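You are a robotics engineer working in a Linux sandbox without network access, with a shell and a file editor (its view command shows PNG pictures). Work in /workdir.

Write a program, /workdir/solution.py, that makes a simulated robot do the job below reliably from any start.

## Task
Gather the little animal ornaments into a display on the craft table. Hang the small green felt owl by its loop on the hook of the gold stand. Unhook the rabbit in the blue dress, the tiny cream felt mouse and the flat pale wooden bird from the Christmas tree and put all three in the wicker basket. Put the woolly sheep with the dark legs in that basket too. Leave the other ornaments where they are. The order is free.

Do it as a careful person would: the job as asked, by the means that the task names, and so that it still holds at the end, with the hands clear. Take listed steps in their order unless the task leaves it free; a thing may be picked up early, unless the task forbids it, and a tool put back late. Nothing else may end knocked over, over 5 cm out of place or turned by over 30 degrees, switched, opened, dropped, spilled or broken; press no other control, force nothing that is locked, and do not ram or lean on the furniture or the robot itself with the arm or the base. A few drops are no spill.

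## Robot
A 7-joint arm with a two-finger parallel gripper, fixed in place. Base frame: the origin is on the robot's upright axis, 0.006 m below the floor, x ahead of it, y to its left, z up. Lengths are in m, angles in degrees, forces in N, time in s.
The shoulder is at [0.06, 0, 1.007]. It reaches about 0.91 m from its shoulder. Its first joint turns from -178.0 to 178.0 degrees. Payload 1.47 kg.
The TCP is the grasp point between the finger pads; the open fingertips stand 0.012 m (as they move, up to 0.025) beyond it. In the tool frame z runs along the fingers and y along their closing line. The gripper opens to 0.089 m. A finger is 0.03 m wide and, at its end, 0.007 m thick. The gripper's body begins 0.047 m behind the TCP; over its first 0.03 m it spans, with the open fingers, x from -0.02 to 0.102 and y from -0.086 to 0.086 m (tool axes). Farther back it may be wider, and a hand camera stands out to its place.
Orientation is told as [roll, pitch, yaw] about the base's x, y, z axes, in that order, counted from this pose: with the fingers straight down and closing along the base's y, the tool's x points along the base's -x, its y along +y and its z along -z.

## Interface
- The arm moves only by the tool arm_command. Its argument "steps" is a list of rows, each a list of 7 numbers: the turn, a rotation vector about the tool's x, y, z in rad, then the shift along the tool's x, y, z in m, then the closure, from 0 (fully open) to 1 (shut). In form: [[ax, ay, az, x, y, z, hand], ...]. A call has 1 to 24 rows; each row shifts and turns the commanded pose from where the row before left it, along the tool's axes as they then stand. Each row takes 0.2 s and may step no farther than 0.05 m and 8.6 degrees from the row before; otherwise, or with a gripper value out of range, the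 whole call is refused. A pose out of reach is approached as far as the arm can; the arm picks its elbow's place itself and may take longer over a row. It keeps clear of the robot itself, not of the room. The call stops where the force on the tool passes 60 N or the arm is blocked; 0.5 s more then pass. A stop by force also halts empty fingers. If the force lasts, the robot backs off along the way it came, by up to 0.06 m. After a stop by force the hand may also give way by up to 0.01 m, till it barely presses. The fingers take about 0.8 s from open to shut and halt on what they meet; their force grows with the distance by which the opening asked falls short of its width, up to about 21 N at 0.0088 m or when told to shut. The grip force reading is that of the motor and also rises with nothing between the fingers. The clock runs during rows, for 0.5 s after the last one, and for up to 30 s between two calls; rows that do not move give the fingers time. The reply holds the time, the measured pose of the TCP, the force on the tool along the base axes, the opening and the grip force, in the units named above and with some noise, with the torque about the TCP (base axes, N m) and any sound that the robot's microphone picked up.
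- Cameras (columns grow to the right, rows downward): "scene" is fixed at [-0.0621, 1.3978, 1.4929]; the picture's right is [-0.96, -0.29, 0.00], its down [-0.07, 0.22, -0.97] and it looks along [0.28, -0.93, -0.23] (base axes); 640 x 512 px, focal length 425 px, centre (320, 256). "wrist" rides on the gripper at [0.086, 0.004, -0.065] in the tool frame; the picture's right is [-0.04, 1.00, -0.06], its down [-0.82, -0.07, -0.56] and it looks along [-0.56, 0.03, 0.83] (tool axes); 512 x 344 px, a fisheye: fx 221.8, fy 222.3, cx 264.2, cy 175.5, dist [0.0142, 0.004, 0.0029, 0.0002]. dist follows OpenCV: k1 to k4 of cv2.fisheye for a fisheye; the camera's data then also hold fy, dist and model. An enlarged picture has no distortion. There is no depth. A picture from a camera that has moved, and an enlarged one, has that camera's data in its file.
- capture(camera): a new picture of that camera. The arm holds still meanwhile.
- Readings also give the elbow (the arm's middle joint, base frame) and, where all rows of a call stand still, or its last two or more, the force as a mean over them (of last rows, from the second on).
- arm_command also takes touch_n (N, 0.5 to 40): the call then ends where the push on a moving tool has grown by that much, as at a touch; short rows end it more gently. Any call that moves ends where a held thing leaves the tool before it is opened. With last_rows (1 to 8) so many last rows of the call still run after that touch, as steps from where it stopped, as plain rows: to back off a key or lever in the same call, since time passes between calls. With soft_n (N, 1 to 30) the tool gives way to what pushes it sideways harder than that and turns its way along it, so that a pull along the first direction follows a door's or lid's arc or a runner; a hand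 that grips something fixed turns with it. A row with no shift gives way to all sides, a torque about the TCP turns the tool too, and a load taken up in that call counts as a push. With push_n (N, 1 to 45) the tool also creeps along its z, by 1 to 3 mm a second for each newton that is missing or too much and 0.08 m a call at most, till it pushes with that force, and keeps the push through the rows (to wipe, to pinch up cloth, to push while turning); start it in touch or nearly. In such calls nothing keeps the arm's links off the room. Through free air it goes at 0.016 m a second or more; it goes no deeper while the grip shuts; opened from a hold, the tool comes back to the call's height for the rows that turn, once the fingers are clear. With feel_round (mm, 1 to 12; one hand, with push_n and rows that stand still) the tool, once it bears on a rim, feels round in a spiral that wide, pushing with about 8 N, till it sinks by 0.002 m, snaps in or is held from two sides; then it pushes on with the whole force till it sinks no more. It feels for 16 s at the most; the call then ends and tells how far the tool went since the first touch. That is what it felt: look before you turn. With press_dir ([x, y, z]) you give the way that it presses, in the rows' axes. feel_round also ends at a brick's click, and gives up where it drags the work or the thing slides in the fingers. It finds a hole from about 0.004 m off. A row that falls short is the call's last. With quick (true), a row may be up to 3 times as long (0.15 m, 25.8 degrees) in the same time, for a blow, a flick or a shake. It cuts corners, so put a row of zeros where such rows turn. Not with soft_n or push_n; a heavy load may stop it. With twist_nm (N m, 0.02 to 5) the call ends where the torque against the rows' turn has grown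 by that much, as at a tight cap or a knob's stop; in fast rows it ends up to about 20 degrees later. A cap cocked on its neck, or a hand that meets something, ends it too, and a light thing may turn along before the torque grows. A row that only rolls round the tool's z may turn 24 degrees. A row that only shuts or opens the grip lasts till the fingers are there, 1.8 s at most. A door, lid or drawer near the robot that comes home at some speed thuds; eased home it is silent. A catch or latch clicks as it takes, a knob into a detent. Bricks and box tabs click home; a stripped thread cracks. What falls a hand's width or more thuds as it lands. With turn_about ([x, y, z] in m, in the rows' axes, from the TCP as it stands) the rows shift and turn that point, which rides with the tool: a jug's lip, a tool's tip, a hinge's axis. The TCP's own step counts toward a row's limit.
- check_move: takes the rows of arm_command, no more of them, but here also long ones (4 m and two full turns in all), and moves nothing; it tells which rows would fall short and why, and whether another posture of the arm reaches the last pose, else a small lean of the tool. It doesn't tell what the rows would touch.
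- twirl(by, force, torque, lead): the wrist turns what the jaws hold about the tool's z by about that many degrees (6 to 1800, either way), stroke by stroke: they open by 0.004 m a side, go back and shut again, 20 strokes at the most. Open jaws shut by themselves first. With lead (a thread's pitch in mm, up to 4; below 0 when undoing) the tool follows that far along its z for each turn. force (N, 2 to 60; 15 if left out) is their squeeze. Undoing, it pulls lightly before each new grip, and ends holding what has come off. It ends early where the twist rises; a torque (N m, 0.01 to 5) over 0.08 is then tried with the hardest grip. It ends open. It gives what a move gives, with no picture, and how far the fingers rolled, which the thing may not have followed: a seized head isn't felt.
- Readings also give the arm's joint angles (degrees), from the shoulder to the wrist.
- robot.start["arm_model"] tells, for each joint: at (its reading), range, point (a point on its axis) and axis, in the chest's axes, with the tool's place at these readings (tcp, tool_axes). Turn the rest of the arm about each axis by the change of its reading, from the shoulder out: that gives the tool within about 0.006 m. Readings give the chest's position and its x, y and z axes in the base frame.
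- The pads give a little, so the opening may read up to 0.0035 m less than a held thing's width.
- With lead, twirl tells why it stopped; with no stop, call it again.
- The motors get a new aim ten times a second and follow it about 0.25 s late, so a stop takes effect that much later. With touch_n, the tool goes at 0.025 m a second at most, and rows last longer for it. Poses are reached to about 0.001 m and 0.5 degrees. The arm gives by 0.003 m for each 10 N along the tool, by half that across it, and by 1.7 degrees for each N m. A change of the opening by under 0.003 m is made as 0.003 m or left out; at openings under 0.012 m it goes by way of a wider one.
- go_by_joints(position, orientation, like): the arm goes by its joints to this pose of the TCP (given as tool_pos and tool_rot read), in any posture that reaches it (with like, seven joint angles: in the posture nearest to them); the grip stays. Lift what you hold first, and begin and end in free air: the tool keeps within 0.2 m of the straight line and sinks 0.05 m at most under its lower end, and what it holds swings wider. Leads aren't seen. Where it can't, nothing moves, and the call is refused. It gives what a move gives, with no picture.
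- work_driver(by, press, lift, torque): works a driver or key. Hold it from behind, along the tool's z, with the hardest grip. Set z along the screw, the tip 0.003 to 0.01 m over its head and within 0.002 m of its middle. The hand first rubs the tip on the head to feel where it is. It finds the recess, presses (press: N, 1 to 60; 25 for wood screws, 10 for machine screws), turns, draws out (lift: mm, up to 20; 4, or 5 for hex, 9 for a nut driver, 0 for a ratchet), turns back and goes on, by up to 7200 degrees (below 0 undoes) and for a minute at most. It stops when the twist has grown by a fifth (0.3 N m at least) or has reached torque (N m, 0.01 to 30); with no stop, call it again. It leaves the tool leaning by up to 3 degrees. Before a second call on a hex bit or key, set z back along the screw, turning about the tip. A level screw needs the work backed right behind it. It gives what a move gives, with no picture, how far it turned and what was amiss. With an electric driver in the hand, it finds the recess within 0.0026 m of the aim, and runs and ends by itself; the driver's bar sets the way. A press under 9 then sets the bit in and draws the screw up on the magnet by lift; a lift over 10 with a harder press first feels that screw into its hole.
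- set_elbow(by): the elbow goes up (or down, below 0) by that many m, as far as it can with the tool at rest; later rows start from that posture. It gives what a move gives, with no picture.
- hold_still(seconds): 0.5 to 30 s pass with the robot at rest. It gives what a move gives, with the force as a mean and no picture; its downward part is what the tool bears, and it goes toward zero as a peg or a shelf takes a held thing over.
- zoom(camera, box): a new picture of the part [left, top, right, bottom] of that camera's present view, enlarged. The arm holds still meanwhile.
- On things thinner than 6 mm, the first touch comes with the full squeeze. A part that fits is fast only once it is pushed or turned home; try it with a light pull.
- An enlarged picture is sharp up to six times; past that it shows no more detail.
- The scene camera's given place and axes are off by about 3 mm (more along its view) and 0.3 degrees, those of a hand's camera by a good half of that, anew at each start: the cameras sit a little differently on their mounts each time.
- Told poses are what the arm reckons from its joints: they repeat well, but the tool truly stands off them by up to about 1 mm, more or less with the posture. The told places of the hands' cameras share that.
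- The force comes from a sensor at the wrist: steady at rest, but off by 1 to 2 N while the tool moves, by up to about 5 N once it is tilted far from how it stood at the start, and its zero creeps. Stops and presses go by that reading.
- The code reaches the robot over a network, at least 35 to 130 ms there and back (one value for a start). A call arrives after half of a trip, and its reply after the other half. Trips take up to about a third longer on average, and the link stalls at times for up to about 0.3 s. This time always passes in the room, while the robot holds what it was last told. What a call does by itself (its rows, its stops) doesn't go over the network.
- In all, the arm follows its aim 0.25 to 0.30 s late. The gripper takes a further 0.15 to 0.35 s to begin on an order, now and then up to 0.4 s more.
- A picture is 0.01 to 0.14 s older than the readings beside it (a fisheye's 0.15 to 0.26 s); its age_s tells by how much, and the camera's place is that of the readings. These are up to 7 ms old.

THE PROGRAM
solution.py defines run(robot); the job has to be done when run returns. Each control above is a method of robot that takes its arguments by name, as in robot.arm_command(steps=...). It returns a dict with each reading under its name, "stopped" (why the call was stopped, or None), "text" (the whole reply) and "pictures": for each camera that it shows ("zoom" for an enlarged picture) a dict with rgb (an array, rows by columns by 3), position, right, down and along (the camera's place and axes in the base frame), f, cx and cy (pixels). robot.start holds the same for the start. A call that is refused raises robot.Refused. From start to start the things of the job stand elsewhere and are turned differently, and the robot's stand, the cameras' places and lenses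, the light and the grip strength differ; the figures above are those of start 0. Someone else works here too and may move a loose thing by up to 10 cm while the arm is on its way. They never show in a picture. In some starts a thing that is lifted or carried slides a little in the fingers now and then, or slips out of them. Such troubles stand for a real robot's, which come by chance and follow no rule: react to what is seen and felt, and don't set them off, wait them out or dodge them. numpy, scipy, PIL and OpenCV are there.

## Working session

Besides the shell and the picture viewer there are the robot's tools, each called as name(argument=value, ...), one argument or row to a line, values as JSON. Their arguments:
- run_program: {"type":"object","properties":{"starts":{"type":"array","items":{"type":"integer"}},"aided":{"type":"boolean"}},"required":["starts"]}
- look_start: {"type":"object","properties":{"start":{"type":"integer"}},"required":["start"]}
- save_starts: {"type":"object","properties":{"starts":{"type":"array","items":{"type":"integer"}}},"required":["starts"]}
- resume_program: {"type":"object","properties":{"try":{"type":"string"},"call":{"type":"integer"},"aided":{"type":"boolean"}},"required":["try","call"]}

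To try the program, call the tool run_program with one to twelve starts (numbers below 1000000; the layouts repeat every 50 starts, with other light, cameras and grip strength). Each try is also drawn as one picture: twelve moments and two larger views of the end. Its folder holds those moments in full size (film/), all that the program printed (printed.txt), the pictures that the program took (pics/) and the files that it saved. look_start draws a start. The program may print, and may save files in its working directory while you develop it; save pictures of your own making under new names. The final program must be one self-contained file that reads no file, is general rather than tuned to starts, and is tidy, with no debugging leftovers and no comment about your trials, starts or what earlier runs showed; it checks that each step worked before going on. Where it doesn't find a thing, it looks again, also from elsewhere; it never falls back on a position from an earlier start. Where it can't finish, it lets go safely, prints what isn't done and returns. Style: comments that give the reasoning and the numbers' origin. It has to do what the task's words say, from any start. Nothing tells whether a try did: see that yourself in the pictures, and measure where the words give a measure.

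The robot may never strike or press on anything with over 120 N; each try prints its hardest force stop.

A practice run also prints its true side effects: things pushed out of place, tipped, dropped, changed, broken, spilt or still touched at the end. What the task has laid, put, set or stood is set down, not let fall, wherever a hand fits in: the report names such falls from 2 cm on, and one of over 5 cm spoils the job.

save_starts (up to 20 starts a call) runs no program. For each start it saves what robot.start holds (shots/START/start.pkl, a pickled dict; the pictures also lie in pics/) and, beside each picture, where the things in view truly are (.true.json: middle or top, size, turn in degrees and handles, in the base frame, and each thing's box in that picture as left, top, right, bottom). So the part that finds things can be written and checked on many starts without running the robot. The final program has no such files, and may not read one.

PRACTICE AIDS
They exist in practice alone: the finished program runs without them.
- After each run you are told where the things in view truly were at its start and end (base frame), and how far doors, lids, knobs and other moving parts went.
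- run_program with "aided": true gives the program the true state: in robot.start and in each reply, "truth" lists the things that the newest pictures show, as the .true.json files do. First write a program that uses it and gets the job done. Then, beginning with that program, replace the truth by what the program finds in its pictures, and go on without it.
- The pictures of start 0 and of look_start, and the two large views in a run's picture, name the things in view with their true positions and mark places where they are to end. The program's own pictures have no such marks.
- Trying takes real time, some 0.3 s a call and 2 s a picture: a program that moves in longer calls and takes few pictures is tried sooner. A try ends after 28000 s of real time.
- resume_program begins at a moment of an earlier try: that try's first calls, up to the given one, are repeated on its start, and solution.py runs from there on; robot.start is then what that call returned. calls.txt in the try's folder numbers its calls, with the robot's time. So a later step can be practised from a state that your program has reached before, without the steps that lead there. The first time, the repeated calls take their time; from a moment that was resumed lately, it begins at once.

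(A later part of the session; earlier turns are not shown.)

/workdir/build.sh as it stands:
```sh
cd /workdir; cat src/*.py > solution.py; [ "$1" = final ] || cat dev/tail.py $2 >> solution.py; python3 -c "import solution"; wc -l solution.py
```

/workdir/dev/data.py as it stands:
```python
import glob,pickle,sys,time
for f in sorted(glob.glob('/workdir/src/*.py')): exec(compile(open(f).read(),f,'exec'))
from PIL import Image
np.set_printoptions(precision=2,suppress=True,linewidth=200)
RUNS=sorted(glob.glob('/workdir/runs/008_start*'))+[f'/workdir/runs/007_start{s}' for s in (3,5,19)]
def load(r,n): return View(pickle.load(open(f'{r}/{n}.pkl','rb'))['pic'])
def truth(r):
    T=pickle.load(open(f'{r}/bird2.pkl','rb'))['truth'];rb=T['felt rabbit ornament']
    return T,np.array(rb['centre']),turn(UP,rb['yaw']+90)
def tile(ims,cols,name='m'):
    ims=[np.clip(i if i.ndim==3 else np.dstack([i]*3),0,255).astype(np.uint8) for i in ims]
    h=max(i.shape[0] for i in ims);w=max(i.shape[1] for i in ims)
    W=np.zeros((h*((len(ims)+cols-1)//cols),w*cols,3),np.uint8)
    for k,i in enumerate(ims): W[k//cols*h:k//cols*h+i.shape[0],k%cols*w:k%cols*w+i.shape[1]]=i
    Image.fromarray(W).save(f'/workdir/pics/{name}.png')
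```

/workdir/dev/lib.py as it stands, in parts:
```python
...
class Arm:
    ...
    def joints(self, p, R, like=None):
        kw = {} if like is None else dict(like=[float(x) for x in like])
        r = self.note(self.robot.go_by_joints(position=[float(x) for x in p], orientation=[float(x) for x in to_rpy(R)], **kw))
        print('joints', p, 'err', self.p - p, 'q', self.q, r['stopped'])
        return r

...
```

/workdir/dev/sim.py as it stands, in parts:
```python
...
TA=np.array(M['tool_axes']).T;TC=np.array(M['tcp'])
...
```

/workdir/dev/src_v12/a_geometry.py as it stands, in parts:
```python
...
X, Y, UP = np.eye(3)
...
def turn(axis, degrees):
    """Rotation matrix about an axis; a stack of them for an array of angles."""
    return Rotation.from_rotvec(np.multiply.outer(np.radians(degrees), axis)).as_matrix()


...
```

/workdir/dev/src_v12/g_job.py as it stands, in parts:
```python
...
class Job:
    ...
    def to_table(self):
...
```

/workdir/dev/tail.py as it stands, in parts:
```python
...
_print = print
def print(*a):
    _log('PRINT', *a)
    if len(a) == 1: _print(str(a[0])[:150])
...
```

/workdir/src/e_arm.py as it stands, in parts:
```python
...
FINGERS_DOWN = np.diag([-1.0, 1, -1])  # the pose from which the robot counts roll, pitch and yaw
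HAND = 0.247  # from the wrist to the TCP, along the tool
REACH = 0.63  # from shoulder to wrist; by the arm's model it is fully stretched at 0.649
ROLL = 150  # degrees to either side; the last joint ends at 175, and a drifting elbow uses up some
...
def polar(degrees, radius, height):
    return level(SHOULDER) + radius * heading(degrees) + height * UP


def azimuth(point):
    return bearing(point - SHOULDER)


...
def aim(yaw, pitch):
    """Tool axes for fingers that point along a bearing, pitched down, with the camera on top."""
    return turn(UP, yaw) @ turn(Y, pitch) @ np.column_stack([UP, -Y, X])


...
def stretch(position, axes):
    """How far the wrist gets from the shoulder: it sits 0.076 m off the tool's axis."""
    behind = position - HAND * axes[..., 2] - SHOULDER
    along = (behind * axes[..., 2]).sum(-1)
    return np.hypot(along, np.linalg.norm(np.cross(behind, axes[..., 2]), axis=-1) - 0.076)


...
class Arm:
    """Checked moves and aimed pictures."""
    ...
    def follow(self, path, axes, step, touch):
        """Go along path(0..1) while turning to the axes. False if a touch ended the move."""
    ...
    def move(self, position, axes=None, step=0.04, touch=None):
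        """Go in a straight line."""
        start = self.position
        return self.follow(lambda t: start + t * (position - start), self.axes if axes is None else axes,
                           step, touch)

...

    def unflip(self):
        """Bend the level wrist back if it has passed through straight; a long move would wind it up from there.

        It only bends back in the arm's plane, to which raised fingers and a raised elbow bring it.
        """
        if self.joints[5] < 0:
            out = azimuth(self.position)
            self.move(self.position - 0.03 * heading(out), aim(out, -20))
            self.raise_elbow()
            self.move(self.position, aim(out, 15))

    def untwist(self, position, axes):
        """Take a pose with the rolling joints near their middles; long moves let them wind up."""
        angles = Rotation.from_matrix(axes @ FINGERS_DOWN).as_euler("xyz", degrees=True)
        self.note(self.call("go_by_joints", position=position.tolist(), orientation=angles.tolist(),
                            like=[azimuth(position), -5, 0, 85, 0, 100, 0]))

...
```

```bash
cd /workdir; sed -n 420,500p src/g_job.py; cat src/f_whook.py
```

```text
    def put_in_basket(self, kind):
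        """Bring an animal to the basket from wherever it is now."""
        thing = None if kind in self.lying else self.find_hanging(kind)
        if thing:
            self.unhook(thing)
            self.lying.add(kind)
        if self.at_tree:
            self.to_table()
        way_round, felt = 1, True
        try:
            self.find("basket", self.look_at_basket)
            if not thing:
                way_round = np.sign(self.pick_up(kind).axes[0, 2])
            self.lay_in_basket(kind, way_round)
        except Slipped as slip:
            # What has left the pads may still hang in the fingers' links, so they open in the basket.
            print(f"The {kind}: {slip}.")
            self.arm.back_out()
            self.lay_in_basket(kind, way_round)
            felt = False
        self.check_basket(kind, felt)

    def hang_owl(self):
        """Pick the owl up, thread its loop over the hook, and let it hang. Tell whether it stays there."""
        hook = Hook(self.arm, self.find("stand", self.look_at_stand))
        loop = self.pick_up("owl")
        # Gripped more than about 25 degrees askew, or head down, its loop could not be squared to the hook.
        if abs(loop.axes[1, 2]) > 0.4 or (aim(0, 16) @ loop.axes)[2, 2] < 0.8:
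            raise Trouble("it has to be taken anew where there is more room")
        hook.approach(loop.centred(), self.table)
        hook.thread(loop)
        return hook.release()

    def recover(self):
        """Get back to the hub with open fingers."""
        for _ in range(3):
            try:
                self.to_table()
                if self.arm.closure == 1:
                    self.set_down()
                return
            except Trouble as trouble:
                print(f"On the way back: {trouble}.")
        raise Trouble("the arm could not get back over the table")

    def attempt(self, kind):
        """Bring one animal to its place, beginning anew with fresh pictures after any trouble."""
        for _ in range(7):
            try:
                if kind == "owl":
                    return self.hang_owl()
                self.put_in_basket(kind)
                self.lying.discard(kind)
                return True
            except Trouble as trouble:
                print(f"The {kind}: {trouble}.")
            self.recover()
            self.table_views, self.tree_views = [], []
            if self.arm.hard_stops > 2:
                raise Trouble("the arm keeps meeting things that were not seen")
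        return False


def run(robot):
    undone = list(ANIMALS)
    try:
        job = Job(robot)
        job.get_bearings()
        job.survey_table()
        # The owl comes last, so that nothing shakes the stand once it hangs.
        for kind in ANIMALS:
            if job.attempt(kind):
                undone.remove(kind)
        job.recover()
    except Trouble as trouble:
        print(f"Stopped: {trouble}.")
    print(f"Not done: the {', the '.join(undone)}." if undone else "All five animals are in their places.")


# ----------------------------------------------------------------------------
# Hanging the owl
# ----------------------------------------------------------------------------

PLAY = 0.01  # how far the rod can get from the loop's middle before it meets the cord


class Hook:
    """The work at the stand's hook, watched by both cameras. Held loops are told in the tool's frame."""

    def __init__(self, arm, stand):
        self.arm, self.stand = arm, stand
        # The way of the loop's middle, over the upturned tip to the level part.
        self.course = np.array([stand.tip + 0.02 * stand.out, stand.tip + 4 * MM * stand.out,
                                stand.bend + 2 * MM * UP, stand.bend - 0.012 * stand.out])
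        # The hand's camera sees the loop edge on. The fixed one sees its face, but sits less true
        # on its mount, so it is aligned on the stand first.
        self.backdrop = TableView(self.scene_picture())
        offset, self.clarity = stand.offset_in(self.backdrop)
        self.offset = stand.refined(self.backdrop, offset)

    def scene_picture(self):
        return self.arm.close_up(self.stand.tip, 0.08, "scene")

    def views(self, middle):
        """Pictures of a place near the hook; the fixed camera's only if the tree does not hide the stand."""
        wrist = LoopView(self.arm.close_up(middle, 0.045))
        if self.clarity < 0.5:
            return [wrist]
        scene = LoopView(self.scene_picture(), self.backdrop)
        scene.eye -= self.offset
        return [wrist, scene]

    def measured(self, loop):
        """The held loop as it sits now: the felt may have slid or turned between the pads."""
        arm = self.arm
        guess = loop.centred().moved(arm.position, arm.axes)
        fit = fit_loop(self.views(guess.knot + guess.axes @ LOOP_MIDDLE), guess.knot, guess.axes, (3, 15, 15),
                       tilts=np.arange(-36, 37, 12))
        # Against something of its own colour the cord hardly shows, and chance lines score up to 0.45.
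        return fit.relative(arm.position, arm.axes) if fit.seen.mean() > 0.5 else loop.centred()

    def holding(self, loop, point):
        """The tool pose that squares the loop to the hook, with its middle at a point."""
        # With the fingers any more level, the wrist would hang as low as the basket's rim.
        out, rows = azimuth(self.stand.tip), grid(np.arange(-35, 36), np.arange(8, 25))
        R = aim(out + rows[:, 0], rows[:, 1])
        square = np.abs(R @ loop.axes[:, 0] @ self.stand.out) + R @ loop.axes[:, 2] @ UP
        R = R[np.argmax(square + 0.3 * R[:, :, 2] @ heading(out))]
        return point - R @ (loop.knot + loop.axes @ LOOP_MIDDLE), R

    def approach(self, loop, table):
        """Turn the owl upright and bring its loop in front of the hook's tip."""
        arm, out = self.arm, azimuth(self.stand.tip)
        place, axes = self.holding(loop, self.stand.tip + 0.025 * self.stand.out)
        # The wrist bends over from down to level only while it stays in the arm's plane.
        arm.swing(polar(out, radial(place) - 0.2, table + 0.16), aim(out, 80))
        arm.raise_elbow()
        arm.mark_way_out()
        arm.swing(polar(out, radial(place) - 0.15, place[2]), aim(out, 8))
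        arm.mark_way_out()
        arm.move(place - 0.08 * axes[:, 2], axes)
        arm.mark_way_out()
        if not arm.feel(place):
            raise Trouble("the hand met something on its way to the hook")

    def creep(self, position, axes=None):
        """Go so slowly that half the usual touch stands out from the noise: the stand weighs only 3.5 N."""
        return self.arm.move(position, axes, step=MM, touch=TOUCH / 2)

    def lead_over(self, loop):
        """Lead the loop over the tip and along the rod; give it as it sits between the pads."""
        arm, stand = self.arm, self.stand
        shift, clarity = stand.offset_in(TableView(arm.close_up(stand.bend, 0.045)))
        if clarity < 0.4 or np.linalg.norm(shift) > PLAY:
            raise Trouble("the hook is no longer where it was seen")
        loop, lowered = self.measured(loop), 0
        for point in self.course:
            if not self.creep(*self.holding(loop, point - lowered * UP)):
                # The owl's head or the cord has got under the rod, and would lift the stand.
                lowered += PLAY / 2
                arm.move(arm.position - PLAY / 2 * UP)
        return loop

    def thread(self, loop):
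        """Bring the loop onto the hook, and lower it until its top bears on the rod."""
        arm, stand = self.arm, self.stand
        for _ in range(4):
            loop = self.lead_over(loop)
            view = TableView(arm.close_up(stand.bend, 0.045))
            in_front = cord_on_rod(view, stand) is not None
            # Its top is about 13 mm over the rod. Unless the cord shows in front, a first touch may be a mere rub.
            touched = not self.creep(arm.position - 0.013 * arm.axes @ loop.axes[:, 2])
            if (touched and in_front) or not self.creep(arm.position - 0.02 * UP):
                return
            # The next course runs on the side where the rod has passed. The way back leads under the
            # rod: a loop that rubs along it wedges, and swings the stand round.
            self.course += (-PLAY if in_front else PLAY) * unit(view.eye - stand.bend)
            arm.move(arm.position + 0.05 * stand.out, step=0.01)
            arm.move(*self.holding(loop, self.course[0]), step=0.01)
        raise Trouble("the loop did not go over the hook")

    def sliding(self):
        """How far behind the bend the hanging loop has got, if it slides along the rod; None if it stays."""
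        places = []
        for seconds in 0.5, 1.5, 6:
            self.arm.wait(seconds)
            view = TableView(self.arm.close_up(self.stand.bend - 0.03 * self.stand.out, 0.06))
            places.append(cord_on_rod(view, self.stand))
            if places[-1] is None:
                raise Trouble("it was not seen on the hook after letting go")
            if places[-1] - places[0] > 2 * MM:  # twice what a loop at rest seems to move
                return places[-1]
        return None

    def steady(self, place, wrist, short):
        """Stop a sliding owl with the back of the shut fingers, lead it to the bend, and ease away from it.

        The TCP stays so far short of the owl's middle.
        """
        arm, stand = self.arm, self.stand

        def pose(behind, back=short):
            # Level with the owl's middle. The hand turns at the wrist, so the forearm gets no nearer to the tree.
            point = stand.bend - behind * stand.out - 0.05 * UP
            yaw = bearing(point - wrist)
            return point - back * heading(yaw), turn(UP, yaw - bearing(arm.axes[:, 2])) @ arm.axes

        touching = 0.03  # from the middle of the fingers to that of the owl
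        # It slides on for some 15 mm until the hand is there; the post stands 0.11 m behind the bend.
        ahead = min(place + touching + 0.018, 0.08)
        arm.closure = 1.0
        arm.mark_way_out()
        arm.move(*pose(ahead, 0.05))
        if arm.feel(*pose(ahead)) and arm.move(*pose(touching + 5 * MM), step=2 * MM, touch=TOUCH):
            arm.wait(3)
            # The loop only catches if the fingers leave no faster than it slides, 1 to 3 mm a second.
            arm.move(arm.position - 0.015 * stand.out, step=0.25 * MM)
        arm.move(arm.position - 0.05 * arm.axes[:, 2], step=0.01)
        arm.closure = 0.0
        arm.back_out(keep=2)

    def release(self):
        """Let go, and see that the owl hangs. False if it does not come to rest."""
        arm = self.arm
        del arm.way_out[2:]  # the empty hand leaves straight back, not along the rod
        arm.move(arm.position + 2 * MM * UP)
        arm.let_go(0.055)
        wrist = arm.position - HAND * arm.axes[:, 2]
        arm.move(arm.position - 0.1 * arm.axes[:, 2], step=0.012)
        # The rod falls a little toward the post. Whether a sliding loop catches on it again is largely
        # chance, so there are many tries, each with the owl touched at another place than in the last.
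        for short in np.tile([0.013, 0.009, 0.017], 13):
            place = self.sliding()
            if place is None:
                return True
            self.steady(place, wrist, short)
        print("The owl: it hangs, but was not seen to stop sliding along the rod.")
        return False
```

```bash
cd /workdir; cat dev/sim.py dev/x14.py dev/tail.py dev/x13.py dev/lg.sh dev/t_j.py
```

```text
from data import *
import json,re
M=pickle.load(open('/workdir/shots/0/start.pkl','rb'))['arm_model']
CH=np.array([0,0,1.007]);AX=np.array(M['axis']);AX/=np.linalg.norm(AX,axis=1)[:,None];PT=np.array(M['point']);AT=np.array(M['at']);RG=np.array(M['range'])
TA=np.array(M['tool_axes']).T;TC=np.array(M['tcp'])
def fk(q):
    R=np.eye(3);t=np.zeros(3);P=np.zeros((7,3));A=np.zeros((7,3));d=np.radians(q-AT)
    for i in range(7):
        P[i]=R@PT[i]+t;A[i]=R@AX[i];Ri=cv2.Rodrigues(AX[i]*d[i])[0]
        t=t+R@(PT[i]-Ri@PT[i]);R=R@Ri
    p=R@TC+t
    return p+CH,R@TA,np.vstack([np.cross(A,p-P).T,A.T])
def ik(q,p,R):
    q=q.copy()
    for _ in range(12):
        a,b,J=fk(q);e=np.r_[p-a,cv2.Rodrigues(R@b.T)[0][:,0]]
        if np.abs(e).max()<3e-4: break
        dq=np.degrees(J.T@np.linalg.solve(J@J.T+1e-5*np.eye(6),e));dq*=min(1,15/np.abs(dq).max())
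        q=np.clip(q+dq,RG[:,0],RG[:,1])
    return q
class Fake:
    class Refused(Exception): pass
    def __init__(s,q): s.q=np.array(q,float);s.trace=[]
    def reply(s):
        p,R,_=fk(s.q);s.trace.append(s.q.round().astype(int))
        return {'tool_pos':p,'tool_rot':Rotation.from_matrix(R@FINGERS_DOWN).as_euler('xyz',degrees=True),'finger_gap':.02,'joint angles':s.q,'ft_force':[0,0,0],'stopped':None}
    def arm_command(s,steps,**k):
        p,R,_=fk(s.q)
        for r in steps:
            p=p+R@r[3:6];R=R@cv2.Rodrigues(np.array(r[:3],float))[0];s.q=ik(s.q,p,R)
        return s.reply()
    def hold_still(s,**k): return s.reply()
def job_at(q):
    a=Arm.__new__(Arm);a.robot=Fake(q);a.closure=0;a.carrying=False;a.way_out=[];a.hard_stops=0;a.camera=np.array([.086,.004,-.065]);a.note(a.robot.reply())
    j=Job.__new__(Job);j.arm=a;j.at_tree=True;return j
if __name__=='__main__':
    for q in ([-34,-28,-11,114,-105,-21,100],[14,-48,-53,126,-118,-14,82]):
        j=job_at(q);a=j.arm;out=azimuth(a.position);a.move(a.position-.03*heading(out),aim(out,-20));print(a.joints.round())
    j=job_at([-34,-28,-11,114,-105,-21,100]);a=j.arm;a.move(a.position,a.axes@turn(heading(-190),31));print(a.joints.round(),'real -108 -57 35 111 -106 -27 145')
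    j=job_at([-14,-56,-4,120,-17,26,12]);a=j.arm;k=np.array([.568,-.226,1.377]);out=azimuth(k)
    for aside,up in ((0.04, 0.0), (-0.03, 0.06), (-0.1, 0.0)):
        a.place_camera(k-.18*heading(out)+aside*heading(out+90)+up*UP,aim(out-120*aside,0),step=.008);print(a.position,a.joints.round())

def _run(robot):
    job = Job(robot); job.table_end = azimuth(np.array([0.291, 0.35, 0])) - 25; arm = job.arm
    arm.closure = 1.0 if arm.gap < .03 else 0.0; job.at_tree = True
    try: job.to_table()
    finally: _print(open('log.txt').read()[:1200])


# ---- development only ----
import sys as _sys, pickle as _pickle, traceback as _tb
np.set_printoptions(precision=3, suppress=True, linewidth=200)
_T = {}
_NAMES = dict(owl='felt owl ornament', sheep='felt sheep ornament', basket='wicker basket', foot='ornament display stand', mouse='felt mouse ornament', rabbit='felt rabbit ornament', bird='wooden bird ornament')
class _Spy:
    def __init__(s, robot):
        s.r = robot; s.start = robot.start; s.Refused = robot.Refused; s.n = 0; s.see(robot.start)
    def see(s, r):
        t = r.get('truth')
        if r.get('tool_pos') is not None: s.last = r
        for x in (t['things'] if isinstance(t, dict) else t or []): _T[x['name']] = x
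    def __getattr__(s, name):
        def call(**kw):
            s.n += 1
            st = [f for f in _tb.extract_stack() if f.name not in ('call', 'wait', 'back_out', 'let_go', 'follow', 'move', 'feel', 'creep', '_creep', 'swing', 'grip', 'picture', 'close_up', 'place_camera', '<lambda>', '<dictcomp>', '<listcomp>')][-1]
            r = getattr(s.r, name)(**kw); s.see(r)
            if name in ('capture', 'zoom'):
                pic = r['pictures']['zoom' if name == 'zoom' else kw['camera']]
                _pickle.dump(dict(pic=pic, truth=_T, p=s.last['tool_pos'], rot=s.last['tool_rot'], gap=s.last['finger_gap']), open(f"{s.n:03d}_{st.name}_{kw['camera'][0]}.pkl", 'wb'))
            else:
                extra = [l for l in r['text'].split('\n') if l.split(':')[0] not in ('t', 'tool_pos', 'tool_rot', 'ft_force', 'ft_torque', 'finger_gap', 'grip_force', 'joint angles', 'elbow', 'chest position', 'chest axes', 'mean force', "joints allow a turn about the tool's z of")]
                _log(s.n, f'{st.name}:{st.lineno}', 't%.0f' % r['t'], np.array(r['tool_pos']), np.array(r['joint angles']).round().astype(int), np.array(r['ft_force']).round(1), r['finger_gap'], r['grip_force'], *[e.replace('the force on the tool changed by as much as was asked', 'TOUCH') for e in extra])
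            return r
        return call
def _log(*a): _print(*a, file=_LOG)
_print = print
def print(*a):
    _log('PRINT', *a)
    if len(a) == 1: _print(str(a[0])[:150])
def _watch(cls):
    init = cls.__init__
    def wrapped(self, *a, **k):
        init(self, *a, **k)
        if not any(f.name.endswith('_candidates') for f in _tb.extract_stack()): _show(self)
    cls.__init__ = wrapped
def _show(f, tag=''): _log('   FIT', type(f).__name__, tag, *[f'{k}={round(float(v), 2) if isinstance(v, (float, np.floating)) else v}' for k, v in (f._asdict() if hasattr(f, '_asdict') else vars(f)).items() if np.size(v) <= 3 and not isinstance(v, list)])
for _n in ('Hanging', 'Stand'):
    if _n in globals(): _watch(globals()[_n])
def _cands(fn):
    def wrapped_candidates(*a, **k):
        c = fn(*a, **k)
        for f in c[:2]: _show(f, f'{a[1] if isinstance(a[1], str) else "far"}/{len(a[0])}')
        return c
    return wrapped_candidates
lying_candidates = _cands(lying_candidates); hanging_candidates = _cands(hanging_candidates)
def _fits(fn):
    def wrapped(*a, **k):
        c = fn(*a, **k)
        if not any(f.name.endswith('_candidates') for f in _tb.extract_stack()):
            _show(*((c[0], f'fit:{a[1]}/{len(a[0])}') if isinstance(c, list) else (c, _tb.extract_stack()[-2].name)))
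        return c
    return wrapped
fit_lying = _fits(fit_lying); fit_loop = _fits(fit_loop)
_run = run
def run(robot):
    global _LOG
    _LOG = open('log.txt', 'w', buffering=1)
    try: _run(_Spy(robot))
    except Exception: _log(_tb.format_exc()); _print(_tb.format_exc()[-300:])

_st = Hook.steady; _N = []
def _steady(self, place, wrist, short):
    _N.append('%.0f' % (1e3 * place)); _st(self, place, wrist, short)
Hook.steady = _steady
_r0 = _run
def _run(robot):
    _r0(robot); _print('steadied', len(_N), *_N[:12])
sed -e 's/; the commanded pose now lies.*//' -e 's/stopped in row/row/' -e 's/  */ /g' /workdir/runs/$1/log.txt | grep -v '^ [ F]*\(File\|~\|self\|\^\)'
import glob,re,numpy as np,sys
rows=[]
for f in sorted(sum([glob.glob(f'/workdir/runs/{g}_*/log.txt') for g in sys.argv[1:]],[])):
    L=[];u=np.zeros(7,int)+99
    for l in open(f):
        m=re.match(r'(\d+) (\w+):\d+ t\d+ \[(.*?)\] \[(.*?)\] (.*)',l)
        if m: L.append((int(m[1]),m[2],np.array(m[4].split(),int),np.array(m[3].split(),float)))
    for i,x in enumerate(L):
        if x[1]=='untwist': u=x[2]
        if x[1]=='face_tree' and L[i-1][1]!='draw': ft=x[2]
        if x[1]=='face_tree' and L[i-1][1]=='draw':
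            rows.append((f[14:26],round(L[i-1][3][2],2),u[[2]],ft[4:6],L[i-1][2][4:6],x[2][4:6]))
for lo,hi in ((1.3,1.43),(1.43,1.55),(1.55,1.8)):
    R=sorted([r for r in rows if lo<r[1]<=hi],key=lambda r:r[4][0]); print(lo,len(R))
    for r in R[:12]+R[12:-3:8]+R[-3:] if lo<1.4 else R[:3]+R[-3:]: print(*r)
```

```bash
cd /workdir; sh dev/lg.sh 094_start465 | grep -v FIT | awk '$1>=113 || $1=="PRINT"' | grep -v "draw:" | cut -c1-260 | head -50; cat runs/094_start465/printed.txt | cut -c1-400
```

```text
113 untwist:834 t201 [0.291 0.351 1.22 ] [ 39 -4 16 78 1 106 -1] [ 0.1 -0.1 0. ] 0.0888 0.0
114 pass_gate:1201 t205 [0.366 0.187 1.499] [ 29 -46 1 110 3 35 -2] [ 1.8 -0.3 1.1] 0.0888 0.0
115 face_tree:1207 t208 [ 0.343 -0.126 1.51 ] [-14 -56 -4 120 -17 26 12] [ 1.4 -0.3 0.9] 0.0888 0.0
116 look_at_hanging:1510 t217 [ 0.441 -0.143 1.349] [-12 -50 -11 137 -80 9 72] [ 1.2 -0.2 0.9] 0.0888 0.1
117 look_at_hanging:1510 t221 [ 0.477 -0.148 1.289] [ -11 -43 -10 136 -113 12 106] [ 1.3 -0.2 1. ] 0.0888 0.0
119 look_at_hanging:1510 t225 [ 0.454 -0.201 1.351] [ -18 -36 -20 122 -109 -15 98] [ 1.5 -0.3 1. ] 0.0888 0.0
121 look_at_hanging:1510 t229 [ 0.428 -0.258 1.29 ] [ 14 -48 -53 126 -118 -14 82] [ 1.5 -0.3 1.3] 0.0888 0.0
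123 unhook:1544 t231 [ 0.478 -0.189 1.363] [ -31 -32 -8 119 -106 -16 102] [ 1.5 -0.3 1. ] 0.0547 0.1
124 unhook:1546 t232 [ 0.478 -0.189 1.363] [ -31 -32 -8 119 -106 -15 102] [ 1.5 -0.3 0.8] 0.0547 0.0
125 unhook:1548 t236 [ 0.56 -0.224 1.363] [ 1 -19 -29 105 -114 -5 105] [ 1.2 -0.2 1.1] 0.0547 0.0
126 take:808 t238 [ 0.56 -0.223 1.364] [ 1 -19 -29 105 -114 -5 105] [1.4 1.1 2. ] 0.0048 26.4
127 take:809 t240 [ 0.56 -0.223 1.364] [ 1 -19 -29 105 -114 -5 105] [1.5 1.2 2.2] 0.0048 26.7
128 unhook:1552 t241 [ 0.561 -0.224 1.376] [ -12 -17 -20 104 -106 -9 100] [ 1.3 -0.6 0.6] 0.0048 26.4
144 unflip:829 t258 [ 0.471 -0.224 1.375] [-108 -57 35 111 -106 -27 145] [ 0.5 -0.5 0.8] 0.0048 26.4
145 face_tree:1207 t260 [ 0.332 -0.148 1.511] [ -92 -34 5 81 -111 -66 138] [ 1.4 -0.6 1. ] 0.0048 25.9
146 pass_gate:1201 t263 [0.367 0.189 1.501] [-72 -27 25 60 -97 -84 146] [ 1.8 -0.4 1. ] 0.0048 26.0
147 to_table:1218 t266 [0.348 0.253 1.388] [-106 -13 117 28 -153 -95 169] [ 1.2 -0.3 0.7] 0.0048 26.1 out of reach, approached as far as the arm can: row 5 (row 5: joint 6 at its end (1 is at the shoulder); short by 0.019 m and 5.0 degrees)
PRINT The bird: go_by_joints was refused: it found no way there; nothing moved.
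149 to_table:1218 t267 [0.346 0.256 1.384] [-105 -13 117 29 -154 -95 169] [ 1.2 -0.3 0.8] 0.0048 25.8 out of reach, approached as far as the arm can: row 1 (row 1: joint 6 at its end (1 is at the shoulder); short by 0.025 m and 6.0 degrees)
PRINT On the way back: go_by_joints was refused: it found no way there; nothing moved.
151 to_table:1218 t268 [0.346 0.257 1.382] [-103 -13 117 30 -155 -95 169] [ 1.1 -0.5 0.8] 0.0048 26.1 out of reach, approached as far as the arm can: row 1 (row 1: joint 6 at its end (1 is at the shoulder); short by 0.025 m and 7.0 degrees)
PRINT On the way back: go_by_joints was refused: it found no way there; nothing moved.
153 to_table:1218 t269 [0.346 0.258 1.379] [-101 -12 116 32 -156 -94 169] [ 0.9 -0.2 0.8] 0.0048 26.9 out of reach, approached as far as the arm can: row 1 (row 1: joint 6 at its end (1 is at the shoulder); short by 0.025 m and 7.0 degrees)
PRINT On the way back: go_by_joints was refused: it found no way there; nothing moved.
PRINT Stopped: the arm could not get back over the table.
PRINT Not done: the bird, the rabbit, the owl.
The bird: go_by_joints was refused: it found no way there; nothing moved.
On the way back: go_by_joints was refused: it found no way there; nothing moved.
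On the way back: go_by_joints was refused: it found no way there; nothing moved.
On the way back: go_by_joints was refused: it found no way there; nothing moved.
Stopped: the arm could not get back over the table.
Not done: the bird, the rabbit, the owl.
steadied 0
```

```bash
cd /workdir; cat > dev/x16.py <<'E'

def _run(robot):
    job = Job(robot); job.table_end = azimuth(np.array([0.291, 0.35, 0])) - 25; arm = job.arm
    arm.closure = 1.0 if arm.gap < .03 else 0.0; job.at_tree = True
    try:
        out = azimuth(arm.position)
        arm.move(polar(out, 0.34, arm.position[2]))
        arm.untwist(polar(out, 0.31, 1.51), aim(out, 0))
        job.to_table()
    finally: _print(open('log.txt').read()[:1200])
E
sh build.sh dev dev/x16.py
```

```text
1748 solution.py
```

resume_program(
  try="094_start465",
  call=143,
)

```text
start 465: the program ran to its end; ended at 260 s after 4 calls; force stops 0; side effects: bird wood is still touched; picture: runs/102_start465/film.png
truly, at the start (base frame, m): felt owl ornament middle [0.431, 0.313, 0.765], turned 46.0 degrees; display stand hook top [0.553, 0.463, 1.054], turned -117.0 degrees; wooden bird ornament middle [0.568, -0.226, 1.382], turned -45.0 degrees; wicker basket middle [0.152, 0.501, 0.799], turned 50.0 degrees; felt rabbit ornament middle [0.626, -0.288, 1.581], turned -45.0 degrees; felt mouse ornament middle [0.603, -0.209, 1.509], turned -45.0 degrees; felt sheep ornament middle [0.366, 0.208, 0.764], turned 47.0 degrees; large lace bow middle [0.477, -0.328, 1.118], turned -45.0 degrees; teal paper honeycomb ball middle [0.732, -0.006, 1.294], turned -45.0 degrees; large ribbon bow middle [0.5, -0.407, 1.23], turned -45.0 degrees; pink paper honeycomb drop middle [0.537, -0.4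, 1.055], turned -45.0 degrees; knitted skate ornament middle [0.564, -0.456, 1.317], turned -45.0 degrees; mint bauble middle [0.689, -0.169, 1.576], turned -45.0 degrees; bauble middle [0.744, 0.156, 1.035], turned -45.0 degrees; large bead garland middle [0.692, -0.42, 1.214]
truly, at the end (base frame, m): felt owl ornament middle [0.431, 0.313, 0.765], turned 46.0 degrees; display stand hook top [0.553, 0.463, 1.054], turned -117.0 degrees; wooden bird ornament middle [0.366, -0.165, 1.396], turned -17.0 degrees; wicker basket middle [0.152, 0.502, 0.799], turned 50.0 degrees; felt rabbit ornament middle [0.626, -0.288, 1.581], turned -45.0 degrees; felt mouse ornament middle [0.152, 0.544, 0.772], turned -170.0 degrees; felt sheep ornament middle [0.106, 0.52, 0.772], turned -44.0 degrees; large ribbon bow middle [0.5, -0.407, 1.23], turned -45.0 degrees; large lace bow middle [0.477, -0.328, 1.118], turned -45.0 degrees; knitted skate ornament middle [0.564, -0.456, 1.317], turned -45.0 degrees; mint bauble middle [0.689, -0.169, 1.576], turned -45.0 degrees; teal paper honeycomb ball middle [0.732, -0.006, 1.294], turned -45.0 degrees; small bead garland middle [0.742, -0.311, 1.477]
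solution.py:1737: UserWarning: Gimbal lock detected. Setting third angle to zero since it is not possible to uniquely determine all angles.
  try: _run(_Spy(robot))
3 _run:1745 t260 [ 0.358 -0.162  1.376] [-89 -48   6 124 -92 -62 104] [ 1.4 -0.2  0.8] 0.0048 26.1

muth(position), -5, 0, 85, 0, 100, 0]))
                        ^^^^^^^^^^^^^^^^^^^^^^^^^^^^^^^^^^^^^^^^^^^^^^^
  File "solution.py", line 736, in call
    raise Trouble(f"{control} was refused: {refusal}") from None
<run_path>.Trouble: go_by_joints was refused: it found no way there; nothing moved
```

```bash
cd /workdir/dev; python3 - <<'E'
from sim import *
np.set_printoptions(precision=3,suppress=True)
print(RG)
def fk2(q):
    R=np.eye(3);t=np.zeros(3);P=np.zeros((7,3));A=np.zeros((7,3));d=np.radians(q-AT)
    for i in range(7):
        P[i]=R@PT[i]+t;A[i]=R@AX[i];Ri=cv2.Rodrigues(AX[i]*d[i])[0]
        t=t+R@(PT[i]-Ri@PT[i]);R=R@Ri
    return R@TC+t,R@TA,P,A
for j7 in (0,90):
    p,R,P,A=fk2(np.array([-34,-28,-11,114,-105,-21,j7.__float__()]))
    print(j7,'axis6',R.T@A[5],'pt6',R.T@(P[5]-p),'axis5',R.T@A[4])
E
```

```text
[[-175.  175.]
 [-116.  118.]
 [-175.  175.]
 [  -3.  181.]
 [-175.  175.]
 [ -95.  178.]
 [-175.  175.]]
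0 axis6 [-0. -1. -0.] pt6 [-0.076  0.    -0.247] axis5 [-0.358 -0.     0.934]
90 axis6 [-1.  0. -0.] pt6 [-0.     0.076 -0.247] axis5 [-0.     0.358  0.934]
```

```bash
cd /workdir; cat > dev/x16.py <<'E'

def _unflip(self):
    if self.joints[5] < 0:
        link = self.axes @ turn(UP, -self.joints[6])
        pivot, by, start = self.position - link @ [0.076, 0, HAND], self.joints[5] - 20, self.position
        self.follow(lambda t: pivot + turn(link[:, 1], t * by) @ (start - pivot), turn(link[:, 1], by) @ self.axes, 0.04, None)
Arm.unflip = _unflip
def _run(robot):
    job = Job(robot); job.table_end = azimuth(np.array([0.291, 0.35, 0])) - 25; arm = job.arm
    arm.closure = 1.0 if arm.gap < .03 else 0.0; job.at_tree = True
    try:
        job.to_table()
    finally: _print(open('log.txt').read()[:1200])
E
sh build.sh dev dev/x16.py
```

```text
1751 solution.py
```

resume_program(
  try="094_start465",
  call=143,
)

```text
start 465: the program ran to its end; ended at 268 s after 7 calls; force stops 0; side effects: bird wood is still touched; picture: runs/103_start465/film.png
truly, at the start (base frame, m): felt owl ornament middle [0.431, 0.313, 0.765], turned 46.0 degrees; display stand hook top [0.553, 0.463, 1.054], turned -117.0 degrees; wooden bird ornament middle [0.568, -0.226, 1.382], turned -45.0 degrees; wicker basket middle [0.152, 0.501, 0.799], turned 50.0 degrees; felt rabbit ornament middle [0.626, -0.288, 1.581], turned -45.0 degrees; felt mouse ornament middle [0.603, -0.209, 1.509], turned -45.0 degrees; felt sheep ornament middle [0.366, 0.208, 0.764], turned 47.0 degrees; large lace bow middle [0.477, -0.328, 1.118], turned -45.0 degrees; teal paper honeycomb ball middle [0.732, -0.006, 1.294], turned -45.0 degrees; large ribbon bow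 middle [0.5, -0.407, 1.23], turned -45.0 degrees; pink paper honeycomb drop middle [0.537, -0.4, 1.055], turned -45.0 degrees; knitted skate ornament middle [0.564, -0.456, 1.317], turned -45.0 degrees; mint bauble middle [0.689, -0.169, 1.576], turned -45.0 degrees; bauble middle [0.744, 0.156, 1.035], turned -45.0 degrees; large bead garland middle [0.692, -0.42, 1.214]
truly, at the end (base frame, m): felt owl ornament middle [0.431, 0.313, 0.765], turned 46.0 degrees; display stand hook top [0.553, 0.463, 1.054], turned -117.0 degrees; wooden bird ornament middle [0.303, 0.368, 1.212], turned 145.0 degrees; wicker basket middle [0.152, 0.502, 0.799], turned 50.0 degrees; felt rabbit ornament middle [0.626, -0.288, 1.581], turned -45.0 degrees; felt mouse ornament middle [0.152, 0.544, 0.772], turned -170.0 degrees; felt sheep ornament middle [0.106, 0.52, 0.772], turned -44.0 degrees
3 _unflip:1744 t259 [ 0.391 -0.384  1.409] [ -43  -27   -6  113 -104   16  102] [ 0.8 -0.2  0.2] 0.0048 26.1
4 face_tree:1228 t261 [ 0.332 -0.148  1.51 ] [  1 -57 -10 117 -45  36  30] [ 1.3 -0.8  1. ] 0.0048 26.3
5 pass_gate:1222 t264 [0.368 0.189 1.5  ] [ 47 -46  -6 109 -20  37  13] [ 1.8 -0.4  1. ] 0.0048 26.5
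6 to_table:1239 t267 [0.291 0.349 1.22 ] [ 58  -4  -2  79   0 105   0] [ 0.  -0.3  0.3] 0.0048 26.0
7 untwist:850 t268 [0.292 0.351 1.22 ] [ 58  -3  -2  78   0 106   0] [ 0.1 -0.4  0. ] 0.0048 25.4
```

```bash
cd /workdir; cat > dev/t_j2.py <<'E'
import glob,re,numpy as np,sys
rows=[];n=0
for f in sorted(glob.glob('/workdir/runs/0[6-9]*/log.txt')):
    L=[]
    for l in open(f):
        m=re.match(r'(\d+) (\w+):\d+ t\d+ \[(.*?)\] \[(.*?)\] (.*)',l)
        if m: L.append((int(m[1]),m[2],np.array(m[4].split(),int),np.array(m[3].split(),float)))
    lk=None
    for i,x in enumerate(L):
        if x[1]=='look_at_hanging': lk=x[2]
        if x[1] in('face_tree','unflip') and L[i-1][1]=='draw':
            n+=1;d=L[i-1]
            if lk is not None and (d[2][5]<3 or lk[5]<0 or abs(d[2][4])>85): print(f[14:26],d[3].round(2),'look',lk[4:6],'draw',d[2][4:6],'->',x[1],x[2][4:6])
print(n)
E
python3 dev/t_j2.py
```

```text
086_start453 [ 0.2  -0.41  1.39] look [-85  18] draw [-88  26] -> face_tree [-68  51]
086_start454 [ 0.19 -0.4   1.4 ] look [-82  25] draw [-88  32] -> face_tree [-70  53]
086_start455 [ 0.17 -0.4   1.39] look [-86  24] draw [-90  34] -> face_tree [-71  54]
086_start460 [0.49 0.05 1.39] look [-58   0] draw [-90  44] -> face_tree [-64  47]
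086_start462 [ 0.49 -0.12  1.39] look [-75  -1] draw [-92  34] -> face_tree [-64  47]
086_start465 [ 0.47 -0.22  1.38] look [-123  -14] draw [-108  -20] -> face_tree [-127  -57]
086_start473 [ 0.17 -0.42  1.4 ] look [-86  22] draw [-90  31] -> face_tree [-71  53]
094_start465 [ 0.47 -0.22  1.38] look [-118  -14] draw [-105  -21] -> unflip [-106  -27]
094_start476 [ 0.18 -0.42  1.4 ] look [-88  18] draw [-91  32] -> face_tree [-70  53]
094_start501 [ 0.49 -0.15  1.38] look [-90 -37] draw [-61  -2] -> unflip [-56  18]
094_start503 [ 0.2  -0.41  1.38] look [-86  18] draw [-90  28] -> face_tree [-69  51]
094_start504 [ 0.2  -0.39  1.4 ] look [-84  24] draw [-89  36] -> face_tree [-70  53]
70
```

```bash
cd /workdir; cat > dev/x16.py <<'E'

def _unflip(self):
    if self.joints[5] < 0:
        self.move(polar(azimuth(self.position), 0.38, self.position[2]))
    if self.joints[5] < 0:
        link = self.axes @ turn(UP, -self.joints[6])
        pivot, by, start = self.position - link @ [0.076, 0, HAND], self.joints[5] - 20, self.position
        self.follow(lambda t: pivot + turn(link[:, 1], t * by) @ (start - pivot), turn(link[:, 1], by) @ self.axes, 0.04, None)
Arm.unflip = _unflip
def _run(robot):
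    job = Job(robot); job.table_end = azimuth(np.array([0.291, 0.35, 0])) - 25; arm = job.arm
    arm.closure = 1.0 if arm.gap < .03 else 0.0; job.at_tree = True
    try:
        job.to_table()
    finally: _print(open('log.txt').read()[:1200])
E
sh build.sh dev dev/x16.py; sh dev/lg.sh 094_start501 | grep -B1 unflip | cut -c1-120
```

```text
1753 solution.py
144 draw:1571 t262 [ 0.488 -0.15 1.382] [-24 -38 -4 129 -61 -2 58] [-0.8 -0.6 -0.1] 0.0048 19.6
145 unflip:829 t264 [ 0.488 -0.151 1.381] [-22 -38 2 125 -56 18 57] [-0.8 -0.3 0.3] 0.0048 19.3
```

resume_program(
  try="094_start465",
  call=143,
)

```text
start 465: the program ran to its end; ended at 270 s after 8 calls; force stops 0; side effects: bird wood is still touched; picture: runs/104_start465/film.png
truly, at the start (base frame, m): felt owl ornament middle [0.431, 0.313, 0.765], turned 46.0 degrees; display stand hook top [0.553, 0.463, 1.054], turned -117.0 degrees; wooden bird ornament middle [0.568, -0.226, 1.382], turned -45.0 degrees; wicker basket middle [0.152, 0.501, 0.799], turned 50.0 degrees; felt rabbit ornament middle [0.626, -0.288, 1.581], turned -45.0 degrees; felt mouse ornament middle [0.603, -0.209, 1.509], turned -45.0 degrees; felt sheep ornament middle [0.366, 0.208, 0.764], turned 47.0 degrees; large lace bow middle [0.477, -0.328, 1.118], turned -45.0 degrees; teal paper honeycomb ball middle [0.732, -0.006, 1.294], turned -45.0 degrees; large ribbon bow middle [0.5, -0.407, 1.23], turned -45.0 degrees; pink paper honeycomb drop middle [0.537, -0.4, 1.055], turned -45.0 degrees; knitted skate ornament middle [0.564, -0.456, 1.317], turned -45.0 degrees; mint bauble middle [0.689, -0.169, 1.576], turned -45.0 degrees; bauble middle [0.744, 0.156, 1.035], turned -45.0 degrees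; large bead garland middle [0.692, -0.42, 1.214]
truly, at the end (base frame, m): felt owl ornament middle [0.431, 0.313, 0.765], turned 46.0 degrees; display stand hook top [0.553, 0.463, 1.054], turned -117.0 degrees; wooden bird ornament middle [0.303, 0.367, 1.213], turned 144.0 degrees; wicker basket middle [0.152, 0.502, 0.799], turned 50.0 degrees; felt rabbit ornament middle [0.626, -0.288, 1.581], turned -45.0 degrees; felt mouse ornament middle [0.152, 0.544, 0.772], turned -170.0 degrees; felt sheep ornament middle [0.106, 0.52, 0.772], turned -44.0 degrees
3 _unflip:1742 t259 [ 0.394 -0.181  1.376] [ -47  -42   -7  120 -114  -31  112] [ 1.4 -0.5  1.1] 0.0048 26.1
4 _unflip:1746 t261 [ 0.283 -0.356  1.461] [ -53  -41   -4  119 -114   16  115] [ 1.  -0.4  0.1] 0.0048 26.3
5 face_tree:1228 t263 [ 0.332 -0.148  1.51 ] [  8 -58 -11 116 -53  39  35] [ 1.5 -0.3  1.1] 0.0048 26.5
6 pass_gate:1222 t266 [0.365 0.188 1.501] [ 52 -46  -8 109 -25  39  17] [ 1.9 -0.3  1. ] 0.0048 26.0
7 to_table:1239 t269 [0.292 0.35  1.219] [ 63  -4  -6  79   0 105   0] [ 0.3 -0.2  0.2] 0.0048 26.4
8 untwist:850 t270 [0.292 0.351 1.221] [ 63  -3  -6  78   0 106   0] [ 0.1 -0.2  0.2] 0.0048 26.7
```

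```bash
cd /workdir/dev; python3 - <<'E'
from ed import *
s=open('/workdir/src/e_arm.py').read()
a=s.index('    def unflip(self):');b=s.index('    def untwist(')
new='''    def unflip(self):
        """Bend the wrist back if a low reach has taken it through straight: a long move would wind it up."""
        if self.joints[5] < 0:
            # From so far back, the straightened hand stays short of the twigs.
            self.move(polar(azimuth(self.position), 0.36, 1.38))
        if self.joints[5] < 0:
            link, by, start = self.axes @ turn(UP, -self.joints[6]), self.joints[5] - 20, self.position
            lever = link @ [WRIST_ASIDE, 0, HAND]
            self.follow(lambda t: start - lever + turn(link[:, 1], t * by) @ lever,
                        turn(link[:, 1], by) @ self.axes, 0.04, None)

'''
s=s[:a]+new+s[b:]
s=s.replace("HAND = 0.247  # from the wrist to the TCP, along the tool\n","HAND, WRIST_ASIDE = 0.247, 0.076  # from the wrist to the TCP by the arm's model, along the tool and across it\n")
s=s.replace('"""How far the wrist gets from the shoulder: it sits 0.076 m off the tool\'s axis."""','"""How far the wrist gets from the shoulder."""').replace("axis=-1) - 0.076)","axis=-1) - WRIST_ASIDE)")
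open('/workdir/src/e_arm.py','w').write(s)
E
cd ..; grep -n "0.076\|WRIST_ASIDE" src/*; sh build.sh dev dev/x14.py
```

```text
src/e_arm.py:9:HAND, WRIST_ASIDE = 0.247, 0.076  # from the wrist to the TCP by the arm's model, along the tool and across it
src/e_arm.py:61:    return np.hypot(along, np.linalg.norm(np.cross(behind, axes[..., 2]), axis=-1) - WRIST_ASIDE)
src/e_arm.py:195:            lever = link @ [WRIST_ASIDE, 0, HAND]
1744 solution.py
```

resume_program(
  try="094_start465",
  call=143,
)

```text
start 465: the program ran to its end; ended at 271 s after 8 calls; force stops 0; side effects: bird wood is still touched; picture: runs/105_start465/film.png
truly, at the start (base frame, m): felt owl ornament middle [0.431, 0.313, 0.765], turned 46.0 degrees; display stand hook top [0.553, 0.463, 1.054], turned -117.0 degrees; wooden bird ornament middle [0.568, -0.226, 1.382], turned -45.0 degrees; wicker basket middle [0.152, 0.501, 0.799], turned 50.0 degrees; felt rabbit ornament middle [0.626, -0.288, 1.581], turned -45.0 degrees; felt mouse ornament middle [0.603, -0.209, 1.509], turned -45.0 degrees; felt sheep ornament middle [0.366, 0.208, 0.764], turned 47.0 degrees; large lace bow middle [0.477, -0.328, 1.118], turned -45.0 degrees; teal paper honeycomb ball middle [0.732, -0.006, 1.294], turned -45.0 degrees; large ribbon bow middle [0.5, -0.407, 1.23], turned -45.0 degrees; pink paper honeycomb drop middle [0.537, -0.4, 1.055], turned -45.0 degrees; knitted skate ornament middle [0.564, -0.456, 1.317], turned -45.0 degrees; mint bauble middle [0.689, -0.169, 1.576], turned -45.0 degrees; bauble middle [0.744, 0.156, 1.035], turned -45.0 degrees; large bead garland middle [0.692, -0.42, 1.214]
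truly, at the end (base frame, m): felt owl ornament middle [0.431, 0.313, 0.765], turned 46.0 degrees; display stand hook top [0.553, 0.463, 1.054], turned -117.0 degrees; wooden bird ornament middle [0.36, 0.265, 1.396], turned 45.0 degrees; wicker basket middle [0.152, 0.502, 0.799], turned 50.0 degrees; felt rabbit ornament middle [0.626, -0.288, 1.581], turned -45.0 degrees; felt mouse ornament middle [0.152, 0.544, 0.772], turned -170.0 degrees; felt sheep ornament middle [0.106, 0.52, 0.772], turned -44.0 degrees
3 unflip:840 t259 [ 0.376 -0.171  1.38 ] [-87 -45   8 122 -92 -58 104] [ 1.3 -0.3  1.1] 0.0048 26.1
4 unflip:844 t262 [ 0.151 -0.394  1.454] [-146  -56   23  111 -104  -25  145] [ 0.5  0.1 -0.4] 0.0048 26.3
5 face_tree:1228 t265 [ 0.332 -0.147  1.51 ] [-103  -36    7   83 -102  -72  135] [ 1.  -0.2  0.9] 0.0048 26.5
6 pass_gate:1222 t267 [0.369 0.188 1.5  ] [-73 -28  25  62 -96 -84 146] [ 1.4 -0.8  1.3] 0.0048 26.0
7 to_table:1239 t270 [0.348 0.253 1.387] [-108  -14  117   27 -151  -96  169] [ 0.9 -0.3  0.8] 0.0048 26.4 out of reach, approached as far as the arm can: row 5 (row 5: joint 6 at its end (1 is at the shoulder); short by 0.019 m and 5.0 degrees)

muth(position), -5, 0, 85, 0, 100, 0]))
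                        ^^^^^^^^^^^^^^^^^^^^^^^^^^^^^^^^^^^^^^^^^^^^^^^
  File "solution.py", line 736, in call
    raise Trouble(f"{control} was refused: {refusal}") from None
<run_path>.Trouble: go_by_joints was refused: it found no way there; nothing moved
```

resume_program(
  try="094_start465",
  call=121,
)

```text
start 465: the program ran to its end; ended at 242 s after 8 calls; force stops 0; side effects: none; picture: runs/106_start465/film.png
truly, at the start (base frame, m): felt owl ornament middle [0.431, 0.313, 0.765], turned 46.0 degrees; display stand hook top [0.553, 0.463, 1.054], turned -117.0 degrees; wooden bird ornament middle [0.568, -0.226, 1.382], turned -45.0 degrees; wicker basket middle [0.152, 0.501, 0.799], turned 50.0 degrees; felt rabbit ornament middle [0.626, -0.288, 1.581], turned -45.0 degrees; felt mouse ornament middle [0.603, -0.209, 1.509], turned -45.0 degrees; felt sheep ornament middle [0.366, 0.208, 0.764], turned 47.0 degrees; large lace bow middle [0.477, -0.328, 1.118], turned -45.0 degrees; teal paper honeycomb ball middle [0.732, -0.006, 1.294], turned -45.0 degrees; large ribbon bow middle [0.5, -0.407, 1.23], turned -45.0 degrees; pink paper honeycomb drop middle [0.537, -0.4, 1.055], turned -45.0 degrees; knitted skate ornament middle [0.564, -0.456, 1.317], turned -45.0 degrees; mint bauble middle [0.689, -0.169, 1.576], turned -45.0 degrees; bauble middle [0.744, 0.156, 1.035], turned -45.0 degrees; large bead garland middle [0.692, -0.42, 1.214]
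truly, at the end (base frame, m): felt owl ornament middle [0.431, 0.313, 0.765], turned 46.0 degrees; display stand hook top [0.553, 0.463, 1.054], turned -117.0 degrees; wooden bird ornament middle [0.568, -0.226, 1.382], turned -45.0 degrees; wicker basket middle [0.152, 0.502, 0.799], turned 50.0 degrees; felt rabbit ornament middle [0.626, -0.288, 1.581], turned -45.0 degrees; felt mouse ornament middle [0.152, 0.544, 0.772], turned -170.0 degrees; felt sheep ornament middle [0.106, 0.52, 0.772], turned -44.0 degrees
3 unflip:840 t231 [ 0.355 -0.207  1.38 ] [ -22  -40  -29  113 -124  -39  109] [ 1.5 -0.3  1. ] 0.0888 0.0
4 unflip:844 t233 [ 0.253 -0.424  1.464] [ -25  -39  -28  113 -124   18  111] [ 0.4 -0.3  0.4] 0.0888 0.0
5 face_tree:1228 t235 [ 0.315 -0.178  1.509] [ -2 -58 -10 117 -50  37  34] [ 1.1 -0.3  1. ] 0.0888 0.1
6 pass_gate:1222 t238 [0.366 0.188 1.501] [ 48 -46  -7 109 -21  38  14] [ 1.6 -0.5  0.9] 0.0888 0.1
7 to_table:1239 t241 [0.29  0.351 1.22 ] [ 59  -4  -2  79   0 105   0] [0.  0.  0.1] 0.0888 0.1
8 untwist:850 t242 [0.291 0.351 1.22 ] [ 59  -4  -2  79   0 105   0] [ 0.  -0.2  0.1] 0.0888 0.0
```

resume_program(
  try="086_start465",
  call=277,
)

```text
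start 465: the program ran to its end; ended at 508 s after 8 calls; force stops 0; side effects: bird wood is still touched; picture: runs/107_start465/film.png
truly, at the start (base frame, m): felt owl ornament middle [0.431, 0.313, 0.765], turned 46.0 degrees; display stand hook top [0.553, 0.463, 1.054], turned -117.0 degrees; wooden bird ornament middle [0.568, -0.226, 1.382], turned -45.0 degrees; wicker basket middle [0.152, 0.501, 0.799], turned 50.0 degrees; felt rabbit ornament middle [0.626, -0.288, 1.581], turned -45.0 degrees; felt mouse ornament middle [0.603, -0.209, 1.509], turned -45.0 degrees; felt sheep ornament middle [0.366, 0.208, 0.764], turned 47.0 degrees; large lace bow middle [0.477, -0.328, 1.118], turned -45.0 degrees; teal paper honeycomb ball middle [0.732, -0.006, 1.294], turned -45.0 degrees; large ribbon bow middle [0.5, -0.407, 1.23], turned -45.0 degrees; pink paper honeycomb drop middle [0.537, -0.4, 1.055], turned -45.0 degrees; knitted skate ornament middle [0.564, -0.456, 1.317], turned -45.0 degrees; mint bauble middle [0.689, -0.169, 1.576], turned -45.0 degrees; bauble middle [0.744, 0.156, 1.035], turned -45.0 degrees; large bead garland middle [0.692, -0.42, 1.214]
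truly, at the end (base frame, m): felt owl ornament middle [0.431, 0.313, 0.765], turned 46.0 degrees; display stand hook top [0.553, 0.463, 1.054], turned -117.0 degrees; wooden bird ornament middle [0.358, 0.263, 1.399], turned 45.0 degrees; wicker basket middle [0.152, 0.501, 0.799], turned 50.0 degrees; felt rabbit ornament middle [0.626, -0.288, 1.581], turned -45.0 degrees; felt mouse ornament middle [0.114, 0.506, 0.772], turned -141.0 degrees; felt sheep ornament middle [0.399, 0.693, 0.764], turned -145.0 degrees
3 unflip:840 t497 [ 0.377 -0.17   1.38 ] [-86 -45   8 123 -92 -57 105] [ 1.2 -0.6  0.8] 0.0048 26.1
4 unflip:844 t500 [ 0.155 -0.39   1.456] [-145  -56   23  112 -104  -24  146] [ 0.1 -0.5 -0.3] 0.0048 26.3
5 face_tree:1228 t502 [ 0.332 -0.144  1.511] [-104  -36    7   83 -100  -73  135] [ 1.3 -0.5  0.7] 0.0048 26.5
6 pass_gate:1222 t505 [0.367 0.189 1.501] [-76 -29  25  62 -93 -86 145] [ 1.9 -0.5  0.9] 0.0048 26.0
7 to_table:1239 t508 [0.347 0.253 1.388] [-108  -14  117   27 -152  -96  169] [ 1.1 -0.1  0.8] 0.0048 26.4 out of reach, approached as far as the arm can: row 5 (row 5: joint 6 at its end (1 is at the shoulder); short by 0.019 m and 5.0 degrees)

muth(position), -5, 0, 85, 0, 100, 0]))
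                        ^^^^^^^^^^^^^^^^^^^^^^^^^^^^^^^^^^^^^^^^^^^^^^^
  File "solution.py", line 736, in call
    raise Trouble(f"{control} was refused: {refusal}") from None
<run_path>.Trouble: go_by_joints was refused: it found no way there; nothing moved
```

```bash
cd /workdir; cat > dev/x16.py <<'E'

_uf = Arm.unflip; _call = Arm.call
def _unflip(self):
    Arm.call = lambda s, c, **k: _call(s, c, soft_n=30, **k)
    _uf(self)
    Arm.call = _call
Arm.unflip = _unflip
def _run(robot):
    job = Job(robot); job.table_end = azimuth(np.array([0.291, 0.35, 0])) - 25; arm = job.arm
    arm.closure = 1.0 if arm.gap < .03 else 0.0; job.at_tree = True
    try:
        job.to_table()
    finally: _print(open('log.txt').read()[:700])
E
sh build.sh dev dev/x16.py
```

```text
1751 solution.py
```

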